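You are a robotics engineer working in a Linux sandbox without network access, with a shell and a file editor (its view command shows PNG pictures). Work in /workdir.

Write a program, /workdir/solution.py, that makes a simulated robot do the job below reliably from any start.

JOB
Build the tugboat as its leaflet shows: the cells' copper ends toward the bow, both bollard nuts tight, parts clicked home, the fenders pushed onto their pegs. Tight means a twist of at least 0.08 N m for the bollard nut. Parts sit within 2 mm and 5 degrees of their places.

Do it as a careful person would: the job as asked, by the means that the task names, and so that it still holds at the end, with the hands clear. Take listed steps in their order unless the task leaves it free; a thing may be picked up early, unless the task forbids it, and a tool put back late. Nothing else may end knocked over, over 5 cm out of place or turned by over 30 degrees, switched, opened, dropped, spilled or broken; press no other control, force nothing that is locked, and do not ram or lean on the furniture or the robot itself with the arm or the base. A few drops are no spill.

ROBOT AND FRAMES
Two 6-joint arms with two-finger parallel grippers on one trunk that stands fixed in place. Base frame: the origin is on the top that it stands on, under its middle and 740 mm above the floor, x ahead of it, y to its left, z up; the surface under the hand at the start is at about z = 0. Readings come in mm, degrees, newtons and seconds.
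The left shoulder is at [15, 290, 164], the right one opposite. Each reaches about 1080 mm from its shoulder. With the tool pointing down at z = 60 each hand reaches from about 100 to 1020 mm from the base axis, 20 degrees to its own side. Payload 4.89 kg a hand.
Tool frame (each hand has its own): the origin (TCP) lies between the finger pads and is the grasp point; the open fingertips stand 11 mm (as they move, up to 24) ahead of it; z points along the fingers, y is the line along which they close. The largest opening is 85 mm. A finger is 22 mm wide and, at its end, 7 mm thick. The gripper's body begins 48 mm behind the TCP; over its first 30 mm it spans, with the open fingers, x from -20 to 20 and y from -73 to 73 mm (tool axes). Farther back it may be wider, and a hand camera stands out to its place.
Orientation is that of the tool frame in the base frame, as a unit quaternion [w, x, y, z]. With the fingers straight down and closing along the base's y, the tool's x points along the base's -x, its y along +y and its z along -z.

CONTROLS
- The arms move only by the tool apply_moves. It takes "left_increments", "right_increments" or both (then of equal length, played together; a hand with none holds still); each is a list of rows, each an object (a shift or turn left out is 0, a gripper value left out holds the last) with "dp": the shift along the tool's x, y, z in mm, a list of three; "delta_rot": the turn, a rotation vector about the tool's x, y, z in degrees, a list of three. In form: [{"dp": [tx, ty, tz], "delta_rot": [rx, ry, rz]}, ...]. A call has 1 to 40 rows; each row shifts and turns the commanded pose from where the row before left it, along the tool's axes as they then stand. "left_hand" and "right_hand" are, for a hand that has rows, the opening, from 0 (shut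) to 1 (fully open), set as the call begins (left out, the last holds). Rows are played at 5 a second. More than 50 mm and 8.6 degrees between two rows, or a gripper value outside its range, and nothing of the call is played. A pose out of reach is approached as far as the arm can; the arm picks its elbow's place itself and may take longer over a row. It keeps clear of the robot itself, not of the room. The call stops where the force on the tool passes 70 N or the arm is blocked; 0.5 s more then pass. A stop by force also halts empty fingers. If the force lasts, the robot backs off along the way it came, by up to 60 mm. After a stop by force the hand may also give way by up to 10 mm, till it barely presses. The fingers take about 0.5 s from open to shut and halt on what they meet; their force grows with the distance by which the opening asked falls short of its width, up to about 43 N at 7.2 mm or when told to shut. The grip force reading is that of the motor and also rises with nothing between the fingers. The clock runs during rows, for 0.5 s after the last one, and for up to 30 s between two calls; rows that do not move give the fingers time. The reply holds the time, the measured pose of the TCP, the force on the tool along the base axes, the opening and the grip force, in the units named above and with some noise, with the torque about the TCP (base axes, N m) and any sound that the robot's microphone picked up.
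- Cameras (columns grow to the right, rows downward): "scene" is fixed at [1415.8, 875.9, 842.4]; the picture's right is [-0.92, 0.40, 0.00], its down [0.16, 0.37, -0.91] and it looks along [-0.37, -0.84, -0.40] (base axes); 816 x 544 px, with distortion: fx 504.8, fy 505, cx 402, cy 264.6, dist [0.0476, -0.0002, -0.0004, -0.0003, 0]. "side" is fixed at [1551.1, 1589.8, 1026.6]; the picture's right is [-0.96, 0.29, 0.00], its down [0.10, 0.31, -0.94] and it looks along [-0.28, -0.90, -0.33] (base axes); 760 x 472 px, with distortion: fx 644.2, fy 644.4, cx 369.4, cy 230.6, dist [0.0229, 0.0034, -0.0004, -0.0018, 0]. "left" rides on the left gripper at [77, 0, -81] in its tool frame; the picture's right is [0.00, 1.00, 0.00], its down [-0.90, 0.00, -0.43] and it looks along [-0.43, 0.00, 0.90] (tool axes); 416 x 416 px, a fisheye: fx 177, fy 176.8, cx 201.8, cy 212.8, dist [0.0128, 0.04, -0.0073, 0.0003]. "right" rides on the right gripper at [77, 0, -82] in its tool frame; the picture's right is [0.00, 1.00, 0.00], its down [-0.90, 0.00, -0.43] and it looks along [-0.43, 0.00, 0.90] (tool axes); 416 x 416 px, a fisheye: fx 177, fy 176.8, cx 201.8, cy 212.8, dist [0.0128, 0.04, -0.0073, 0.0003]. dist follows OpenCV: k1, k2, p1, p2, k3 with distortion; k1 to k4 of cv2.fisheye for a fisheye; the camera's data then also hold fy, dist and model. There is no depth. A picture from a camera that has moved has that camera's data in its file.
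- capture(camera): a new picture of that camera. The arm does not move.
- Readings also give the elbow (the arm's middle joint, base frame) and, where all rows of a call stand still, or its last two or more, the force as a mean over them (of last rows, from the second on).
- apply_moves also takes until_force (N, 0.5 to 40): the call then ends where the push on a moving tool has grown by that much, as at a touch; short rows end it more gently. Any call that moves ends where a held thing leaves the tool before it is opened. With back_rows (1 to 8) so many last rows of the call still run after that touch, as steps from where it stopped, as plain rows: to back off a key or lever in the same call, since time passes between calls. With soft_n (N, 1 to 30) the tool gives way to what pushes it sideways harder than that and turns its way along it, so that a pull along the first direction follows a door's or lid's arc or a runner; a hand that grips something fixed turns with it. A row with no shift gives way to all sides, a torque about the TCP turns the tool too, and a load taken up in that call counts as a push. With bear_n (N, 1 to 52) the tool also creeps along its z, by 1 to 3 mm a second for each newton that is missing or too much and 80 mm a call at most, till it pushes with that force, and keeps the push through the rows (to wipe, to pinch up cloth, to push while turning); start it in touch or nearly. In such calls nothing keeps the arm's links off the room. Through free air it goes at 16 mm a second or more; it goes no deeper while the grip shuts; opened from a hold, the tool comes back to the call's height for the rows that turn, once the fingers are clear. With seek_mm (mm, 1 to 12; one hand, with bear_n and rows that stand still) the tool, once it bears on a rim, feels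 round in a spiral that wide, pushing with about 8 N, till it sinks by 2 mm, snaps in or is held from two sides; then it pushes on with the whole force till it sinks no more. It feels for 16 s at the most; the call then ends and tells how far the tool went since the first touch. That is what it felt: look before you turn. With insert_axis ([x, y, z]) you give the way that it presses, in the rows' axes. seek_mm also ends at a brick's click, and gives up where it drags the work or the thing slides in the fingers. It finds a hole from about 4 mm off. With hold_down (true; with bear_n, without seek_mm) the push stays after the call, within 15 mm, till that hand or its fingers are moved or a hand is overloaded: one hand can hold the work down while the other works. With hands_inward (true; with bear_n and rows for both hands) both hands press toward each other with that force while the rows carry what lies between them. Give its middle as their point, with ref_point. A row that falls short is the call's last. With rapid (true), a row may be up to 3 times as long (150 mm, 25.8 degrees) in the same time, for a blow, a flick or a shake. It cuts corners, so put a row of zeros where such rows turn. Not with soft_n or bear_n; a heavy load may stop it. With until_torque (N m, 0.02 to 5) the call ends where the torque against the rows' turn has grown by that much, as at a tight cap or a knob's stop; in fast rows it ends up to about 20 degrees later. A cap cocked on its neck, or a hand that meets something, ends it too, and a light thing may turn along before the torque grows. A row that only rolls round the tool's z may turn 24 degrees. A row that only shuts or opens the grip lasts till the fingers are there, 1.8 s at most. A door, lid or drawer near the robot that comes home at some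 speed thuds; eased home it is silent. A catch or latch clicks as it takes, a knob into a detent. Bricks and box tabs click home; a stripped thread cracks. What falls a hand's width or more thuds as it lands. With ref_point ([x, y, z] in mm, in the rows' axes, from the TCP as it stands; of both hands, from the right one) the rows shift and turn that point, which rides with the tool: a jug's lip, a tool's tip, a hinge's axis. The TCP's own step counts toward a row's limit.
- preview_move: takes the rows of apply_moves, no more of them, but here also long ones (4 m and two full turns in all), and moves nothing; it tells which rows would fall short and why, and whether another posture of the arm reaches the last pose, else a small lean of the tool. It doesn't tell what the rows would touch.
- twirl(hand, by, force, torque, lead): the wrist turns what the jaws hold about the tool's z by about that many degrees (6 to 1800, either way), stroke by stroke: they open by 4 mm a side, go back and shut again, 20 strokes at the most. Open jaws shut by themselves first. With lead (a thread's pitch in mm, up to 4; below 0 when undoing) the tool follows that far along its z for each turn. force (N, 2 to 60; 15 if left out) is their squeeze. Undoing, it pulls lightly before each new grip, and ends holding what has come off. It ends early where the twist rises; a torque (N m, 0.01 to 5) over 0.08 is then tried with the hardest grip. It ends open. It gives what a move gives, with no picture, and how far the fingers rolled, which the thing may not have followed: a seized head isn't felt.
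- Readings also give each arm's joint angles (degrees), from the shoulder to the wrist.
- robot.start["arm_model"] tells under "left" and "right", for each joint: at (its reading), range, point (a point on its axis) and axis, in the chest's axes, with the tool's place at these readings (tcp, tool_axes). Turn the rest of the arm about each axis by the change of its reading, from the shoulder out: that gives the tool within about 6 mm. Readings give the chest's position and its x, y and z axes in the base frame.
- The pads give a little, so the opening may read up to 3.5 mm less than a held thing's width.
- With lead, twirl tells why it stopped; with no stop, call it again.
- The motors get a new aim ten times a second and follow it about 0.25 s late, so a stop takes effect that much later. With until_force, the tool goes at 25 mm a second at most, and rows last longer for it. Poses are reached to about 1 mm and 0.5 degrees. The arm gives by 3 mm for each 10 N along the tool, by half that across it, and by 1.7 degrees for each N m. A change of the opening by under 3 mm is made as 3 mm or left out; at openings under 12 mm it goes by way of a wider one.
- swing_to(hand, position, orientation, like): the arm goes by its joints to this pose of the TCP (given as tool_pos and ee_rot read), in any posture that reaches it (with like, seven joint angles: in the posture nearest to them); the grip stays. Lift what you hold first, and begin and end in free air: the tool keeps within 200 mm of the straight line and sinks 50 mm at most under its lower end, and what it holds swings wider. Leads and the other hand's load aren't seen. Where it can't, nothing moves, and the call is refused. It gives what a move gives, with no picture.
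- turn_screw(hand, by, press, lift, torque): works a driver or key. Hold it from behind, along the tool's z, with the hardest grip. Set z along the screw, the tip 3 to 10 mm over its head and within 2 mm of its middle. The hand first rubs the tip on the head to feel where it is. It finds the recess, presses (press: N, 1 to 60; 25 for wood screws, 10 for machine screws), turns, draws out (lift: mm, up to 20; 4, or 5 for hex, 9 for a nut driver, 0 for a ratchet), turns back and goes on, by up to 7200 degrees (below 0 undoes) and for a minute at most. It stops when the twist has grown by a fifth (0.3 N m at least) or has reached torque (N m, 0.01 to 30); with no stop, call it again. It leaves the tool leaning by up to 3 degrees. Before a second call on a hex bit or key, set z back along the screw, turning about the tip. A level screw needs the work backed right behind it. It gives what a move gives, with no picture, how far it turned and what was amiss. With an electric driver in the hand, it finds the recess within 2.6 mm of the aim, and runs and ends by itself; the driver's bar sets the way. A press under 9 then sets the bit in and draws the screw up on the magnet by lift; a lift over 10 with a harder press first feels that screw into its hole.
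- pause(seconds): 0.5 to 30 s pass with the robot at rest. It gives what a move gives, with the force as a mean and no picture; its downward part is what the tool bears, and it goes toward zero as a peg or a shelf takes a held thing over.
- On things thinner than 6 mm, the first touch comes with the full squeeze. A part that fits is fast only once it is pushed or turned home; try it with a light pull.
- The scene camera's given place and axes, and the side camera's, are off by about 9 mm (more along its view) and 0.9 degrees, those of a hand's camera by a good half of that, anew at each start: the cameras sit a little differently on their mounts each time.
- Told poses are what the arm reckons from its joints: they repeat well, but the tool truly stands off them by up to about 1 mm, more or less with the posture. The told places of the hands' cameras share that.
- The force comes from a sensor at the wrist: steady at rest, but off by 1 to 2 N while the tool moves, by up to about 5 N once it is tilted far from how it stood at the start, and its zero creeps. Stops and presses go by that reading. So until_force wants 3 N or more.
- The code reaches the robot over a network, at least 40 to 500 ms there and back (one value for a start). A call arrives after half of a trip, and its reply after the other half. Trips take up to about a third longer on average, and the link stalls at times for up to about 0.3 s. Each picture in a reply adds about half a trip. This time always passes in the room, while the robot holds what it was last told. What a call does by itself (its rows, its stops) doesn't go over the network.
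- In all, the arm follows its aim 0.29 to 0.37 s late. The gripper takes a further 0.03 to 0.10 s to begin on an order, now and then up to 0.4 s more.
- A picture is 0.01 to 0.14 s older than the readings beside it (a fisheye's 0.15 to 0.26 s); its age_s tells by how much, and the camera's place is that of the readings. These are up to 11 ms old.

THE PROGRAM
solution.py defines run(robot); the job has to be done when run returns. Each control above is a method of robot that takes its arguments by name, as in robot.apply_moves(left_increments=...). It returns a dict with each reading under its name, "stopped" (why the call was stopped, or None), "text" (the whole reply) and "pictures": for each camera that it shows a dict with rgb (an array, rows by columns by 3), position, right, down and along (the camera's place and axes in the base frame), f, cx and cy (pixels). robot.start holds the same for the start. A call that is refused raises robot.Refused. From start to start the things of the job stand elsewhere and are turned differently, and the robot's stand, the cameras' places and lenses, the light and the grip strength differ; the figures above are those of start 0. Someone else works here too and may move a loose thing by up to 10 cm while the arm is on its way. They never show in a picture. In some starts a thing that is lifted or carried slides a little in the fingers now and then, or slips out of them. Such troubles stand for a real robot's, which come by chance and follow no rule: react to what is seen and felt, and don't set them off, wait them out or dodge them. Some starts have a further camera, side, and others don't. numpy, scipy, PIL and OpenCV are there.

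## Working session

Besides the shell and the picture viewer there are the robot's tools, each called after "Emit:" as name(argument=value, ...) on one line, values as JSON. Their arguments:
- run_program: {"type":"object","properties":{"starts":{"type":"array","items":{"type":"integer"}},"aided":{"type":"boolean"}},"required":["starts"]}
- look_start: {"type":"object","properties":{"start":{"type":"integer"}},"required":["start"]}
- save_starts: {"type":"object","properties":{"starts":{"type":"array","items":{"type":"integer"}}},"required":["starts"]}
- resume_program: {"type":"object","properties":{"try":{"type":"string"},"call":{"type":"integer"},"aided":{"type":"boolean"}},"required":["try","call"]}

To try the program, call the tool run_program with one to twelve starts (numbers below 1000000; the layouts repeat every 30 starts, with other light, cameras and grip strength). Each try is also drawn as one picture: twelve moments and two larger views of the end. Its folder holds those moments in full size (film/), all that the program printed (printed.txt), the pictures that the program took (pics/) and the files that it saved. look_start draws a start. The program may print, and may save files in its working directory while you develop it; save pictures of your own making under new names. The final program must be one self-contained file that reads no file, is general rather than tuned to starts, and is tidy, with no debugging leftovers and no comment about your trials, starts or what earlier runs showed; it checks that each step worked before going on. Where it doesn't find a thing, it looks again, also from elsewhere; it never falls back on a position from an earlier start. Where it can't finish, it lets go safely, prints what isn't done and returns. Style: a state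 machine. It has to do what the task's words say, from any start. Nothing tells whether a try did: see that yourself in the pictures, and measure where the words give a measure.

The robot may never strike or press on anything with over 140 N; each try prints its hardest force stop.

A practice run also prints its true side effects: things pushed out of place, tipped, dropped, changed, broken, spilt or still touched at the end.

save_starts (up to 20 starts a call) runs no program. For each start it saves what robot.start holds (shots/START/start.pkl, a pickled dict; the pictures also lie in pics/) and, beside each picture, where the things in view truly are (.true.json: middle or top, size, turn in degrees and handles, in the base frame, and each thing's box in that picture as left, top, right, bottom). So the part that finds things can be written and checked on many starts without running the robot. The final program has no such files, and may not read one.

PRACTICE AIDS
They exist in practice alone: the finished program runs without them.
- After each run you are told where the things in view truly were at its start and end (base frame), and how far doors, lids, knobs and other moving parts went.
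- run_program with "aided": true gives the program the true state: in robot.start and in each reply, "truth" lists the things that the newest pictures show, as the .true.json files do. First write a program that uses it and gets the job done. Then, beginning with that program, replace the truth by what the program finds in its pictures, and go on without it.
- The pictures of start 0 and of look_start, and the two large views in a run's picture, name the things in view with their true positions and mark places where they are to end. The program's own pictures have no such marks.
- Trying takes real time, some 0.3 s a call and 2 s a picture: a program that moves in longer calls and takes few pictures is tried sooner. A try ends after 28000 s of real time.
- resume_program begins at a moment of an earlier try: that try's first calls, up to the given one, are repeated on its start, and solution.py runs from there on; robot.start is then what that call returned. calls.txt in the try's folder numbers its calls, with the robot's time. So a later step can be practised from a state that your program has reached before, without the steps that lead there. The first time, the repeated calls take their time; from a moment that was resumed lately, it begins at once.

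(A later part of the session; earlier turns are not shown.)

View /workdir/tmp/a.png

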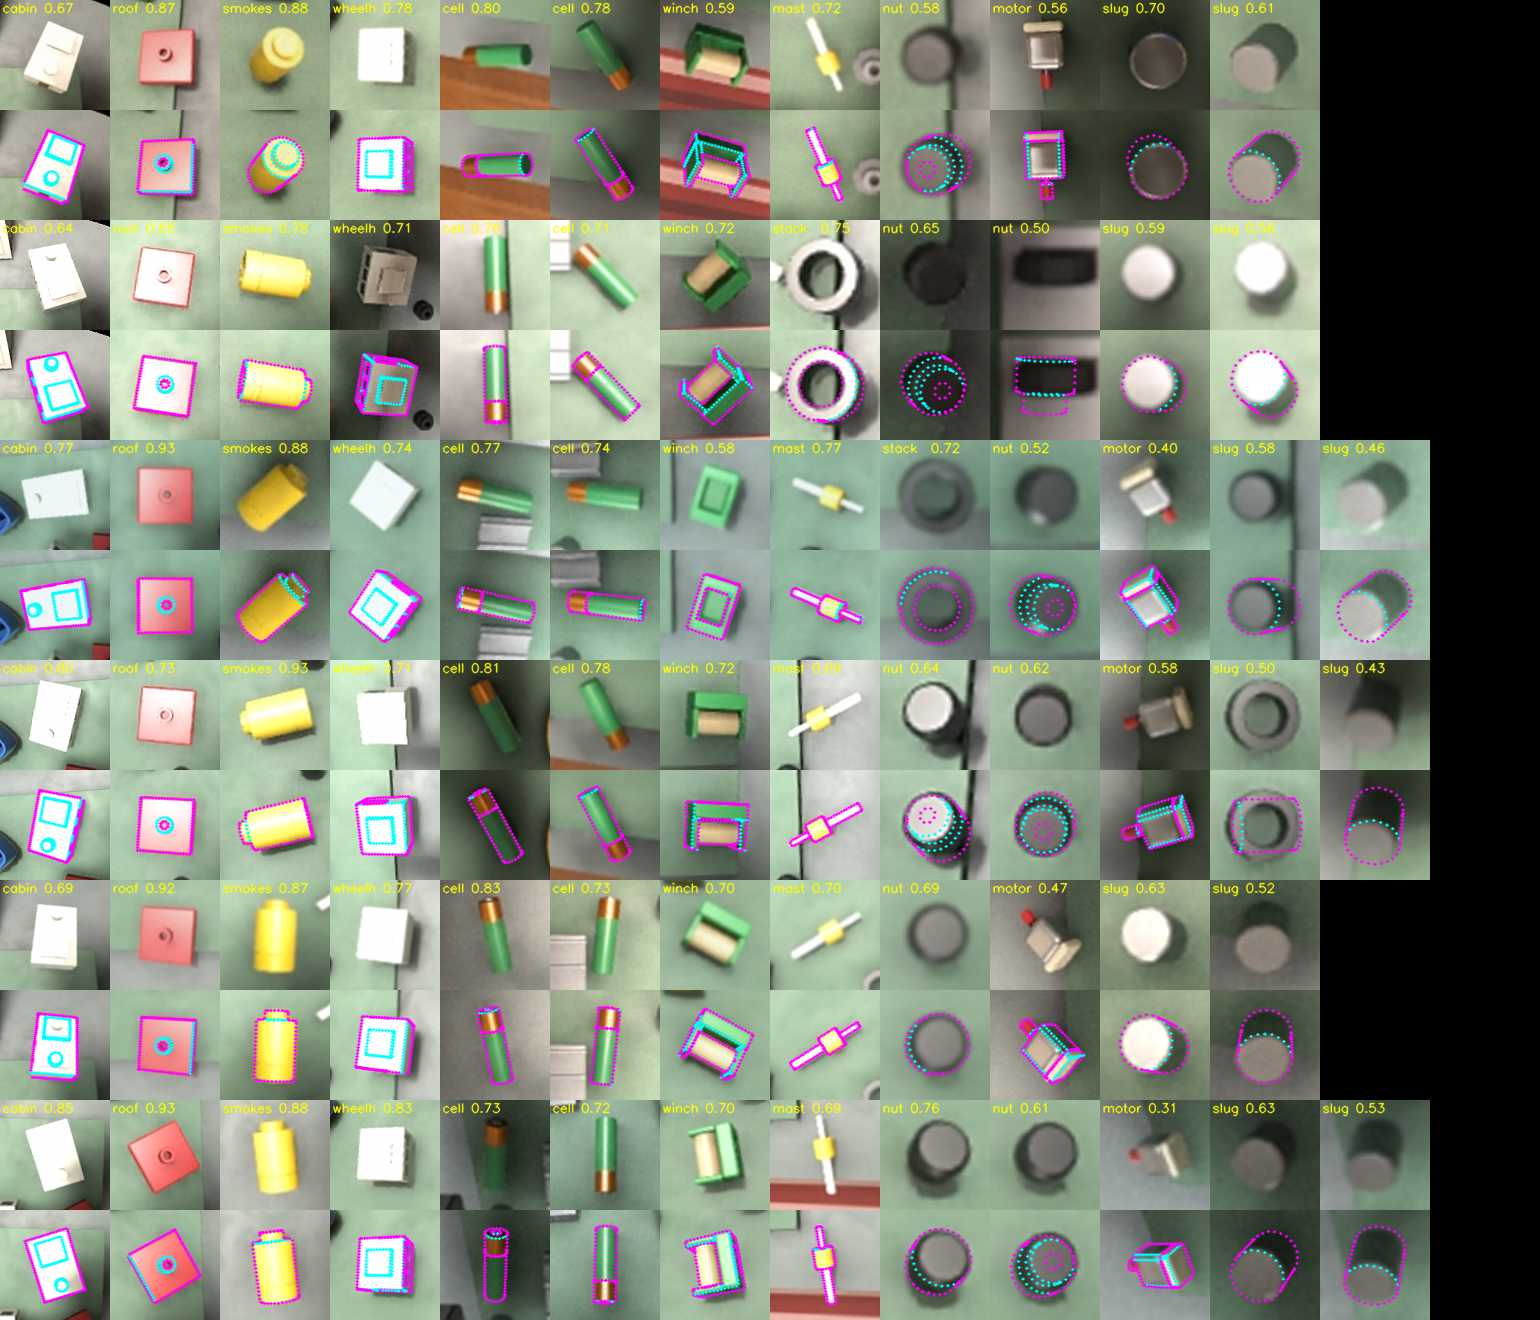

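```bash
cd /workdir && ls && wc -l src/*.py
```

```text
dev
mk.sh
pics
runs
shots
solution.py
src
start0
tmp
   18 src/00_head.py
  192 src/10_geom.py
  171 src/20_kit.py
  360 src/30_view.py
  202 src/40_find.py
  152 src/50_arm.py
   89 src/60_shop.py
   72 src/80_states.py
 1256 total
```

```bash
cd /workdir && cat src/00_head.py src/10_geom.py src/20_kit.py
```

```text
"""Build the kit tugboat as its leaflet shows.

The parts are found by fitting their shapes to pictures from the hand cameras. A state machine then
takes each part through look, pick, turn over where needed, seat and check, in the leaflet's order.
Lengths are in mm, angles in degrees, forces in N; poses are 4 x 4 matrices.
"""

import functools
import itertools
from dataclasses import dataclass, field

import cv2
import numpy as np
from scipy.optimize import least_squares
from scipy.spatial import ConvexHull
from scipy.spatial.distance import cdist
from scipy.spatial.transform import Rotation

# ---------------------------------------------------------------------------------------------
# Poses and solids
# ---------------------------------------------------------------------------------------------

EX, EY, EZ = np.eye(3)
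(MAT, BENCH, WHITE, BLACK, YELLOW, RED, GREEN, COPPER, TAN, STEEL, BLUE, CREAM, GREY, WOOD, ANY,
 NOTHING) = range(16)


def unit(v):
    return v / np.maximum(np.linalg.norm(v, axis=-1, keepdims=True), 1e-12)


def shift(x=0.0, y=0.0, z=0.0):
    pose = np.eye(4)
    pose[:3, 3] = x, y, z
    return pose


def turn(axis, degrees):
    pose = np.eye(4)
    pose[:3, :3] = Rotation.from_rotvec(np.asarray(axis, float) * degrees, degrees=True).as_matrix()
    return pose


def inverse(pose):
    out = np.eye(4)
    out[:3, :3] = pose[:3, :3].T
    out[:3, 3] = -pose[:3, :3].T @ pose[:3, 3]
    return out


def carry(pose, points):
    return np.asarray(points, float) @ pose[:3, :3].T + pose[:3, 3]


def spin(pose):
    """The rotation vector of a pose, in degrees."""
    return Rotation.from_matrix(pose[:3, :3]).as_rotvec(degrees=True)


def angle(a, b):
    """The angle between two directions."""
    return float(np.degrees(np.arccos(np.clip(unit(a) @ unit(b), -1, 1))))


def nudge(pose, step, about):
    """Shift a pose by step[:3] and turn it by step[3:] about a point, all in the outer frame."""
    return shift(*(about + step[:3])) @ turn(step[3:], 1) @ shift(*-about) @ pose


def heading(v):
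    return float(np.degrees(np.arctan2(v[1], v[0])))


def wrap(degrees, period=360.0):
    return (degrees + period / 2) % period - period / 2


class Solid:
    """A convex piece of one paint. Its lines are the edges that a picture may show."""

    def __init__(self, paint, corners, lines=(), rod=None):
        self.paint, self.lines, self.rod = paint, lines, rod
        self.corners = np.array(corners, float)
        self.hull = ConvexHull(self.corners)
        _, first = np.unique(np.round(self.hull.equations, 3) + 0.0, axis=0, return_index=True)
        self.planes = self.hull.equations[first]

    def moved(self, pose):
        rod = self.rod and (*carry(pose, self.rod[:2]), self.rod[2])
        return Solid(self.paint, carry(pose, self.corners), [carry(pose, l) for l in self.lines], rod)

    def skin(self, spacing):
        """Rows of a point of the surface, its outward normal, the area it stands for, its paint."""
        rows = []
        for plane in self.planes:
            face = self.corners[np.abs(self.corners @ plane[:3] + plane[3]) < 0.05]
            reach = np.linalg.norm(face[1:] - face[0], axis=1)
            u = unit(face[1 + reach.argmin()] - face[0])
            axes = np.array([u, np.cross(plane[:3], u)])
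            flat = (face - face[0]) @ axes.T
            sizes = np.ptp(flat, axis=0)
            counts = np.maximum(1, np.round(sizes / spacing))
            ticks = [lo + (np.arange(n) + 0.5) * size / n for lo, size, n in zip(flat.min(0), sizes, counts)]
            grid = face[0] + np.array(list(itertools.product(*ticks))) @ axes
            grid = grid[(grid @ self.planes[:, :3].T + self.planes[:, 3]).max(1) < 0.05]
            rest = [*plane[:3], np.prod(sizes / counts), self.paint]
            rows.append(np.hstack([grid, np.tile(rest, (len(grid), 1))]))
        return np.concatenate(rows)


def prism(paint, outline, lo, hi, axis=2, smooth=False, rod=None):
    """An outline swept along an axis. A smooth one shows no edges along its sides."""
    ends = [np.insert(np.array(outline, float), axis, level, axis=1) for level in (lo, hi)]
    lines = [np.vstack([end, end[:1]]) for end in ends]
    if not smooth:
        lines += [np.array(pair) for pair in zip(*ends)]
    return Solid(paint, np.vstack(ends), lines, rod)


def circle(middle, radius, sides, phase=0.0):
    steps = np.radians(phase + np.arange(sides) * 360 / sides)
    return np.array(middle, float) + radius * np.column_stack([np.cos(steps), np.sin(steps)])


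def box(paint, x, y, z):
    return prism(paint, [(x[0], y[0]), (x[1], y[0]), (x[1], y[1]), (x[0], y[1])], *z)


def rod(paint, radius, span, middle=(0, 0), axis=2):
    ends = [np.insert(np.array(middle, float), axis, level) for level in span]
    outline = circle(middle, radius * 1.012, 16)
    return prism(paint, outline, *span, axis, smooth=True, rod=(*ends, radius))


def both(half):
    return -half, half


def along(line, spacing):
    """Evenly spread points of a polyline and its direction at each."""
    steps = np.diff(line, axis=0)
    marks = np.r_[0, np.cumsum(np.linalg.norm(steps, axis=1))]
    count = max(1, round(marks[-1] / spacing + 0.013))
    at = (np.arange(count) + 0.507) * marks[-1] / count
    leg = np.searchsorted(marks, at) - 1
    share = (at - marks[leg]) / (marks[leg + 1] - marks[leg])
    return line[leg] + steps[leg] * share[:, None], unit(steps[leg])


class Shape:
    """A rigid thing made of solids."""

    def __init__(self, solids, spacing=2.5):
        self.solids, self.spacing = solids, spacing
        self.planes = np.concatenate([s.planes for s in solids])
        self.starts = np.cumsum([0] + [len(s.planes) for s in solids[:-1]])
        self.paints = np.array([s.paint for s in solids])
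        self.corners = np.concatenate([s.corners for s in solids])
        self.middle = (self.corners.min(0) + self.corners.max(0)) / 2
        self.radius = np.linalg.norm(self.corners - self.middle, axis=1).max()
        edges = [along(line, spacing) for s in solids for line in s.lines]
        self.edge_points = np.concatenate([e[0] for e in edges] or [np.zeros((0, 3))])
        self.edge_ways = np.concatenate([e[1] for e in edges] or [np.zeros((0, 3))])
        self.rods = [(*along(np.array(s.rod[:2]), spacing), s.rod[2]) for s in solids if s.rod]

    def distance(self, points):
        """A lower bound on each point's distance from the shape; negative inside."""
        heights = points @ self.planes[:, :3].T + self.planes[:, 3]
        return np.maximum.reduceat(heights, self.starts, axis=1).min(1)

    def cast(self, eye, rays):
        """How far each ray from the eye goes before it meets the shape, and the paint there."""
        if len(rays) > 1 and len(rays) * len(self.planes) > 3e5:
            halves = [self.cast(eye, half) for half in np.array_split(rays, 2)]
            return tuple(np.concatenate(pair) for pair in zip(*halves))
        heights = (self.planes[:, :3] @ eye + self.planes[:, 3]).astype(np.float32)
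        slopes = rays.astype(np.float32) @ self.planes[:, :3].T.astype(np.float32)
        slopes[slopes == 0] = 1e-9
        meets = -heights / slopes
        enter = np.maximum.reduceat(np.where(slopes < 0, meets, -np.inf), self.starts, axis=1)
        leave = np.minimum.reduceat(np.where(slopes > 0, meets, np.inf), self.starts, axis=1)
        enter[(enter > leave) | (leave < 0)] = np.inf
        first = enter.argmin(1)
        depth = enter[np.arange(len(rays)), first]
        return depth, np.where(np.isfinite(depth), self.paints[first], NOTHING)

    def edges(self, eye):
        """Points and directions of all edges, with the limbs of the rods as seen from the eye."""
        points, ways = [self.edge_points], [self.edge_ways]
        for spine, way, radius in self.rods:
            out = eye - spine[0]
            out = out - way[0] * (out @ way[0])
            lean = radius / max(np.linalg.norm(out), 1e-6)
            if lean < 0.9:
                side = np.cross(way[0], unit(out)) * np.sqrt(1 - lean ** 2)
                points += [spine + radius * (unit(out) * lean + sign * side) for sign in (1, -1)]
                ways += [way, way]
        return np.concatenate(points), np.concatenate(ways)

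    def skin(self):
        """The rows of Solid.skin for the outer surface."""
        rows = np.concatenate([s.skin(1.5 * self.spacing) for s in self.solids])
        return rows[self.distance(rows[:, :3] + 0.1 * rows[:, 3:6]) > 0]

    def cloud(self):
        """Points all over the outside, to check for room."""
        return np.concatenate([self.skin[:, :3], self.edge_points, self.corners])


# ---------------------------------------------------------------------------------------------
# The shapes of the hand and the kit. The boat's x points to the bow, its y to port.
# ---------------------------------------------------------------------------------------------

WIDEST = 85.0
MAT_TOP = 9.0
MAT_HALF = np.array([155.0, 320.0])
DECK_LINE = np.array([
    (-120, 3), (-118.5, 10), (-115.5, 19.7), (-110.5, 29), (-103.5, 36.4), (-94.5, 41.5),
    (-83.5, 45.4), (-69.5, 47.4), (-50, 48), (30, 47.6), (50.5, 44.6), (65.5, 40.5), (80.5, 33.8),
    (95.5, 24.3), (107.5, 13.9), (114, 6.5), (116.5, 1.5)])
FLOOR, RIM, DECK_TOP, CABIN_TOP = 6.0, 42.0, 47.0, 77.0
STUDS = (94.0, -102.0)
PEGS, PEG_LEVEL, PEG_END = (15.0, -45.0), 27.0, 62.0


def tip_lead(opening):
    """How far the fingertips stand ahead of the TCP at an opening."""
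    return np.sqrt(57.5 ** 2 - (opening / 2 - 5.7) ** 2) - 33


@functools.lru_cache(maxsize=None)
def gripper(opening, margin=0.0):
    """The hand in the tool's frame, at a whole number of mm of opening."""
    tip, pad, m = tip_lead(opening), opening / 2, margin
    finger = [(pad - m, tip + m), (pad + 7.5 + m, tip + m), (pad + 11.5 + m, tip - 10),
              (pad + 12 + m, tip - 38), (pad - m, tip - 38)]
    links = [(pad + 1 - m, tip - 38), (pad + 13 + m, tip - 36), (pad + 33 + m, tip - 45),
             (70, -94), (7, -94), (7, -76)]
    solids = [box(BLACK, both(21 + m), both(38 + m), (-104, -48 + m)),
              rod(BLACK, 39 + m, (-205, -96)),
              box(BLACK, (-55, -28), both(19), (-122, -80))]
    for side in (1, -1):
        solids += [prism(BLACK, np.array(finger) * (side, 1), *both(11 + m), axis=0),
                   prism(BLACK, np.array(links) * (side, 1), *both(20 + m), axis=0)]
    if not margin:
        camera = [(36, -128), (36, -116), (62, -92), (86, -81), (102, -107), (76, -120)]
        solids.append(prism(BLACK, camera, -16, 16, axis=1))
    return Shape(solids, 4.0)


def deck_outline(stern=0.0, bow=0.0, side=0.0):
    """The boat's outline, drawn in by so much at its stern, bow and sides."""
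    x, y = np.vstack([DECK_LINE, DECK_LINE[::-1] * (1, -1)]).T
    return np.column_stack([x * (1 - np.where(x < 0, stern, bow) / 120), y * (1 - side / 48)])


def wall(paint, loops, shown):
    """A closed wall through loops of (outline, level); the first so many loops show as edges."""
    loops = [np.insert(outline, 2, level, axis=1) for outline, level in loops]
    pieces = [[loop[[k - 1, k]] for loop in loops] for k in range(len(loops[0]))]
    return [Solid(paint, np.vstack(piece), piece[:shown]) for piece in pieces]


def hull_solids(decked):
    outer, inner, floor = deck_outline(), deck_outline(4, 6, 4), deck_outline(10.6, 10.6, 8.1)
    solids = [rod(STEEL, 2.5, (RIM, 58), (x, 0)) for x in STUDS]
    solids += [rod(BLUE, 5, span, (x, PEG_LEVEL), axis=1)
               for x in PEGS for span in ((44, PEG_END), (-PEG_END, -44))]
    if decked:
        corners = [np.insert(outer, 2, RIM, axis=1), np.insert(floor, 2, 0, axis=1)]
        return solids + [Solid(BLUE, np.vstack(corners))]
    solids += wall(BLUE, [(outer, RIM), (inner, RIM), (floor, FLOOR + 0.1),
                          ((outer + 2 * floor) / 3, FLOOR)], 3)
    solids += [Solid(BLUE, prism(BLUE, floor, 0, FLOOR).corners)]
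    solids += [rod(BLUE, 5, (FLOOR, RIM), (x, 0)) for x in STUDS]
    for x in (34, 66):
        rings = [circle((x, 0), radius, 12) for radius in (10.6, 13.1)]
        solids += wall(BLUE, [(ring, level) for level in (13, FLOOR) for ring in rings], 2)
    solids += [box(BLUE, x, y, (FLOOR, 13.6)) for x, y in (
        ((-84, -81), both(13.3)), ((-55, -52), both(13.3)),
        ((-84, -52), (10.3, 13.3)), ((-84, -52), (-13.3, -10.3)))]
    solids += [box(BLACK, x, both(26), (FLOOR, top))
               for x, top in (((-46.6, -43.9), 22.8), ((-43.9, 7.6), 12.2), ((7.6, 10.7), 22.8))]
    return solids + [box(ANY, (x - 2.4, x + 2.4), (y - 1.5, y + 1.5), (12.2, 18.8))
                     for x in (-37, 1) for y in (-24, -6, 6, 24)]


def mat_shape():
    """The mat, seen from the middle of its top, with the rests that are fixed on it."""
    solids = [box(MAT, *map(both, MAT_HALF), (-MAT_TOP, 0)),
              box(GREY, (-122, -48), (-276, -176), (0, 4)),
              box(GREY, (5, 75), (-268, -232), (0, 4)),
              rod(GREY, 14, (0, 4), (65, 268)), rod(GREY, 8, (4, 13.5), (65, 268)),
              rod(ANY, 3.5, (4, 13.6), (65, 268)),
              box(GREY, (84, 96), both(51), (0, 3))]
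    solids += [box(GREY, x, (-276, -176), (4, 10)) for x in ((-122, -115.5), (-102.5, -67.5), (-54.5, -48))]
    solids += [Solid(GREY, box(GREY, (-122, -48), y, (4, 10)).corners)
               for y in ((-276, -270.5), (-241.5, -210.5), (-181.5, -176))]
    solids += [box(GREY, (x - 1.3, x + 1.3), (-268, -232), (4, 6.5)) for x in (9, 26, 54, 71)]
    solids += [box(GREY, (60, 120), (y - 4, y + 4), (0, 10)) for y in (-55, 55)]
    return Shape(solids, 5.0)


def octagon(a, b, cut):
    quarter = np.array([(a, b - cut), (a - cut, b)])
    half = np.vstack([quarter, quarter[::-1] * (-1, 1)])
    return np.vstack([half, -half])


@dataclass(eq=False)
class Kind:
    """A sort of part.

    Its z is up on the boat; a round one is the same all round that axis. `downs` are the directions
    of its frame that may point down where it lies, the likely ones first. `twins` are the turns that
    leave it looking the same.
    """
    name: str
    shape: Shape
    downs: list
    count: int = 1
    round: bool = False
    twins: tuple = ()


UPRIGHT, UPENDED = (0, 0, -1), (0, 0, 1)
OVER, ABOUT = turn(EX, 180), turn(EZ, 180)

HULL = Kind("hull", Shape(hull_solids(False), 3.0), [UPRIGHT])
BENCHTOP = Kind("bench", Shape([
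    Solid(BENCH, box(BENCH, (-700, 0), both(600), (-2, 0)).corners, [np.array([(0, -600, 0), (0, 600, 0)])]),
    Solid(WOOD, box(WOOD, (0, 200), both(600), (-2, -0.5)).corners)], 12.0), [UPRIGHT])
WORKMAT = Kind("mat", mat_shape(), [UPRIGHT])
LEAFLET = Kind("leaflet", Shape([prism(WHITE, [(0, 5), (-148.5, 262), (-151.5, 260), (-3, 3)], -210, 210, axis=1)],
                                10.0), [UPRIGHT])
SLUG = Kind("slug", Shape([rod(STEEL, 10, both(11))]), [UPRIGHT, (1, 0, 0)], 2, True, (OVER,))
CELL = Kind("cell", Shape([rod(GREEN, 7, (-25, 11)), rod(COPPER, 7, (11, 24)), rod(ANY, 2.5, (24, 25))]),
            [(1, 0, 0)], 2, True)
MOTOR = Kind("motor", Shape([
    rod(RED, 3.1, (-18, -10), axis=0), rod(ANY, 1, (-10, -6), axis=0),
    prism(STEEL, octagon(10, 8, 2), -6, 13.6, axis=0),
    prism(CREAM, octagon(9.5, 7.5, 1), 13.6, 18, axis=0)], 2.0),
    [UPRIGHT, (0, 1, 0), (1, 0, 0)], twins=(OVER,))
DECK = Kind("deck", Shape([
    prism(TAN, deck_outline(), 0, 5, smooth=True), box(TAN, (-26, 50), both(24), (5, 14)),
    box(TAN, (-64, -52), both(8), (5, 9))] + [rod(ANY, 3, (-0.1, 5.1), (x, 0)) for x in STUDS], 3.5),
    [UPRIGHT])
NUT = Kind("nut", Shape([rod(BLACK, 9.5, (-2, 8.5)), rod(BLACK, 7, (-8.5, -2)),
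                         rod(ANY, 2.5, (-8.6, -2))], 2.0), [UPRIGHT, UPENDED, (1, 0, -0.1)], 2, True)
WINCH = Kind("winch", Shape([
    box(GREEN, both(10), both(15), (-12.5, -4)), rod(TAN, 6.4, both(12), (0, 4), axis=1),
    box(GREEN, both(8.7), (12, 15), (-4, 12.5)), box(GREEN, both(8.7), (-15, -12), (-4, 12.5)),
    box(ANY, both(6.5), both(8.5), (-12.6, -12))], 2.0),
    [UPRIGHT, (1, 0, 0.07), UPENDED, (0, 1, 0)], twins=(ABOUT,))
CABIN = Kind("cabin", Shape([
    box(WHITE, both(42), both(28), (-20, 10.3)), box(WHITE, (4, 34), both(17), (10.3, 15.5)),
    rod(WHITE, 7.5, (10.3, 19.5), (-25, 0))]
    + [rod(BLACK, 5, both(28.2), (x, -1.5), axis=1) for x in (-24, 0, 24)], 3.0),
    [UPRIGHT, (0, 1, 0), (0, -1, 0)])
STACK = Kind("smokestack", Shape([rod(YELLOW, 13, (-22, 16)), rod(YELLOW, 7.6, (16, 22)),
                                  rod(ANY, 8, (-22.1, -20))]), [UPRIGHT, (1, 0, 0)], round=True)
WHEELHOUSE = Kind("wheelhouse", Shape([
    box(WHITE, both(19), both(21), (-17, 12.5)), box(WHITE, both(10), both(10), (12.5, 17)),
    box(BLACK, (-4, 14), both(21.2), (-1.5, 10.5))]
    + [box(BLACK, (18, 19.2), (y - 4.8, y + 4.8), (-1.5, 10.5)) for y in (-12, 0, 12)]),
    [UPRIGHT, (0, 1, 0), (0, -1, 0), (1, 0, 0), (-1, 0, 0)])
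RING = Kind("stack ring", Shape([rod(BLACK, 13, both(5.7)), rod(ANY, 8.1, both(5.8))], 2.0),
            [UPRIGHT, (1, 0, 0)], round=True, twins=(OVER,))
ROOF = Kind("roof", Shape([box(RED, both(23), both(23), (0, 9.3)), rod(RED, 6.5, (9.3, 17.5)),
                           rod(ANY, 3.3, (9.3, 17.6))]),
            [UPRIGHT, (0.45, 0, 1)], twins=tuple(turn(EZ, 90 * k) for k in (1, 2, 3)))
MAST = Kind("mast", Shape([rod(WHITE, 3, (-33, -7)), rod(YELLOW, 7, both(7)), rod(WHITE, 2, (7, 22))], 2.0),
            [(1, 0, -0.15), (1, 0, 0)], round=True)
FENDER = Kind("fender", Shape([rod(BLACK, 14, both(3.5)), rod(BLACK, 12, both(5.5)),
                               rod(ANY, 5.5, both(5.6))], 2.0),
              [(1, 0, 0), UPRIGHT], 4, True, (OVER,))
ALIKE = ((DECK,), (CABIN,), (ROOF,), (STACK,), (WHEELHOUSE,), (CELL, WINCH), (MAST,),
         (FENDER, RING, NUT, MOTOR, SLUG))
```

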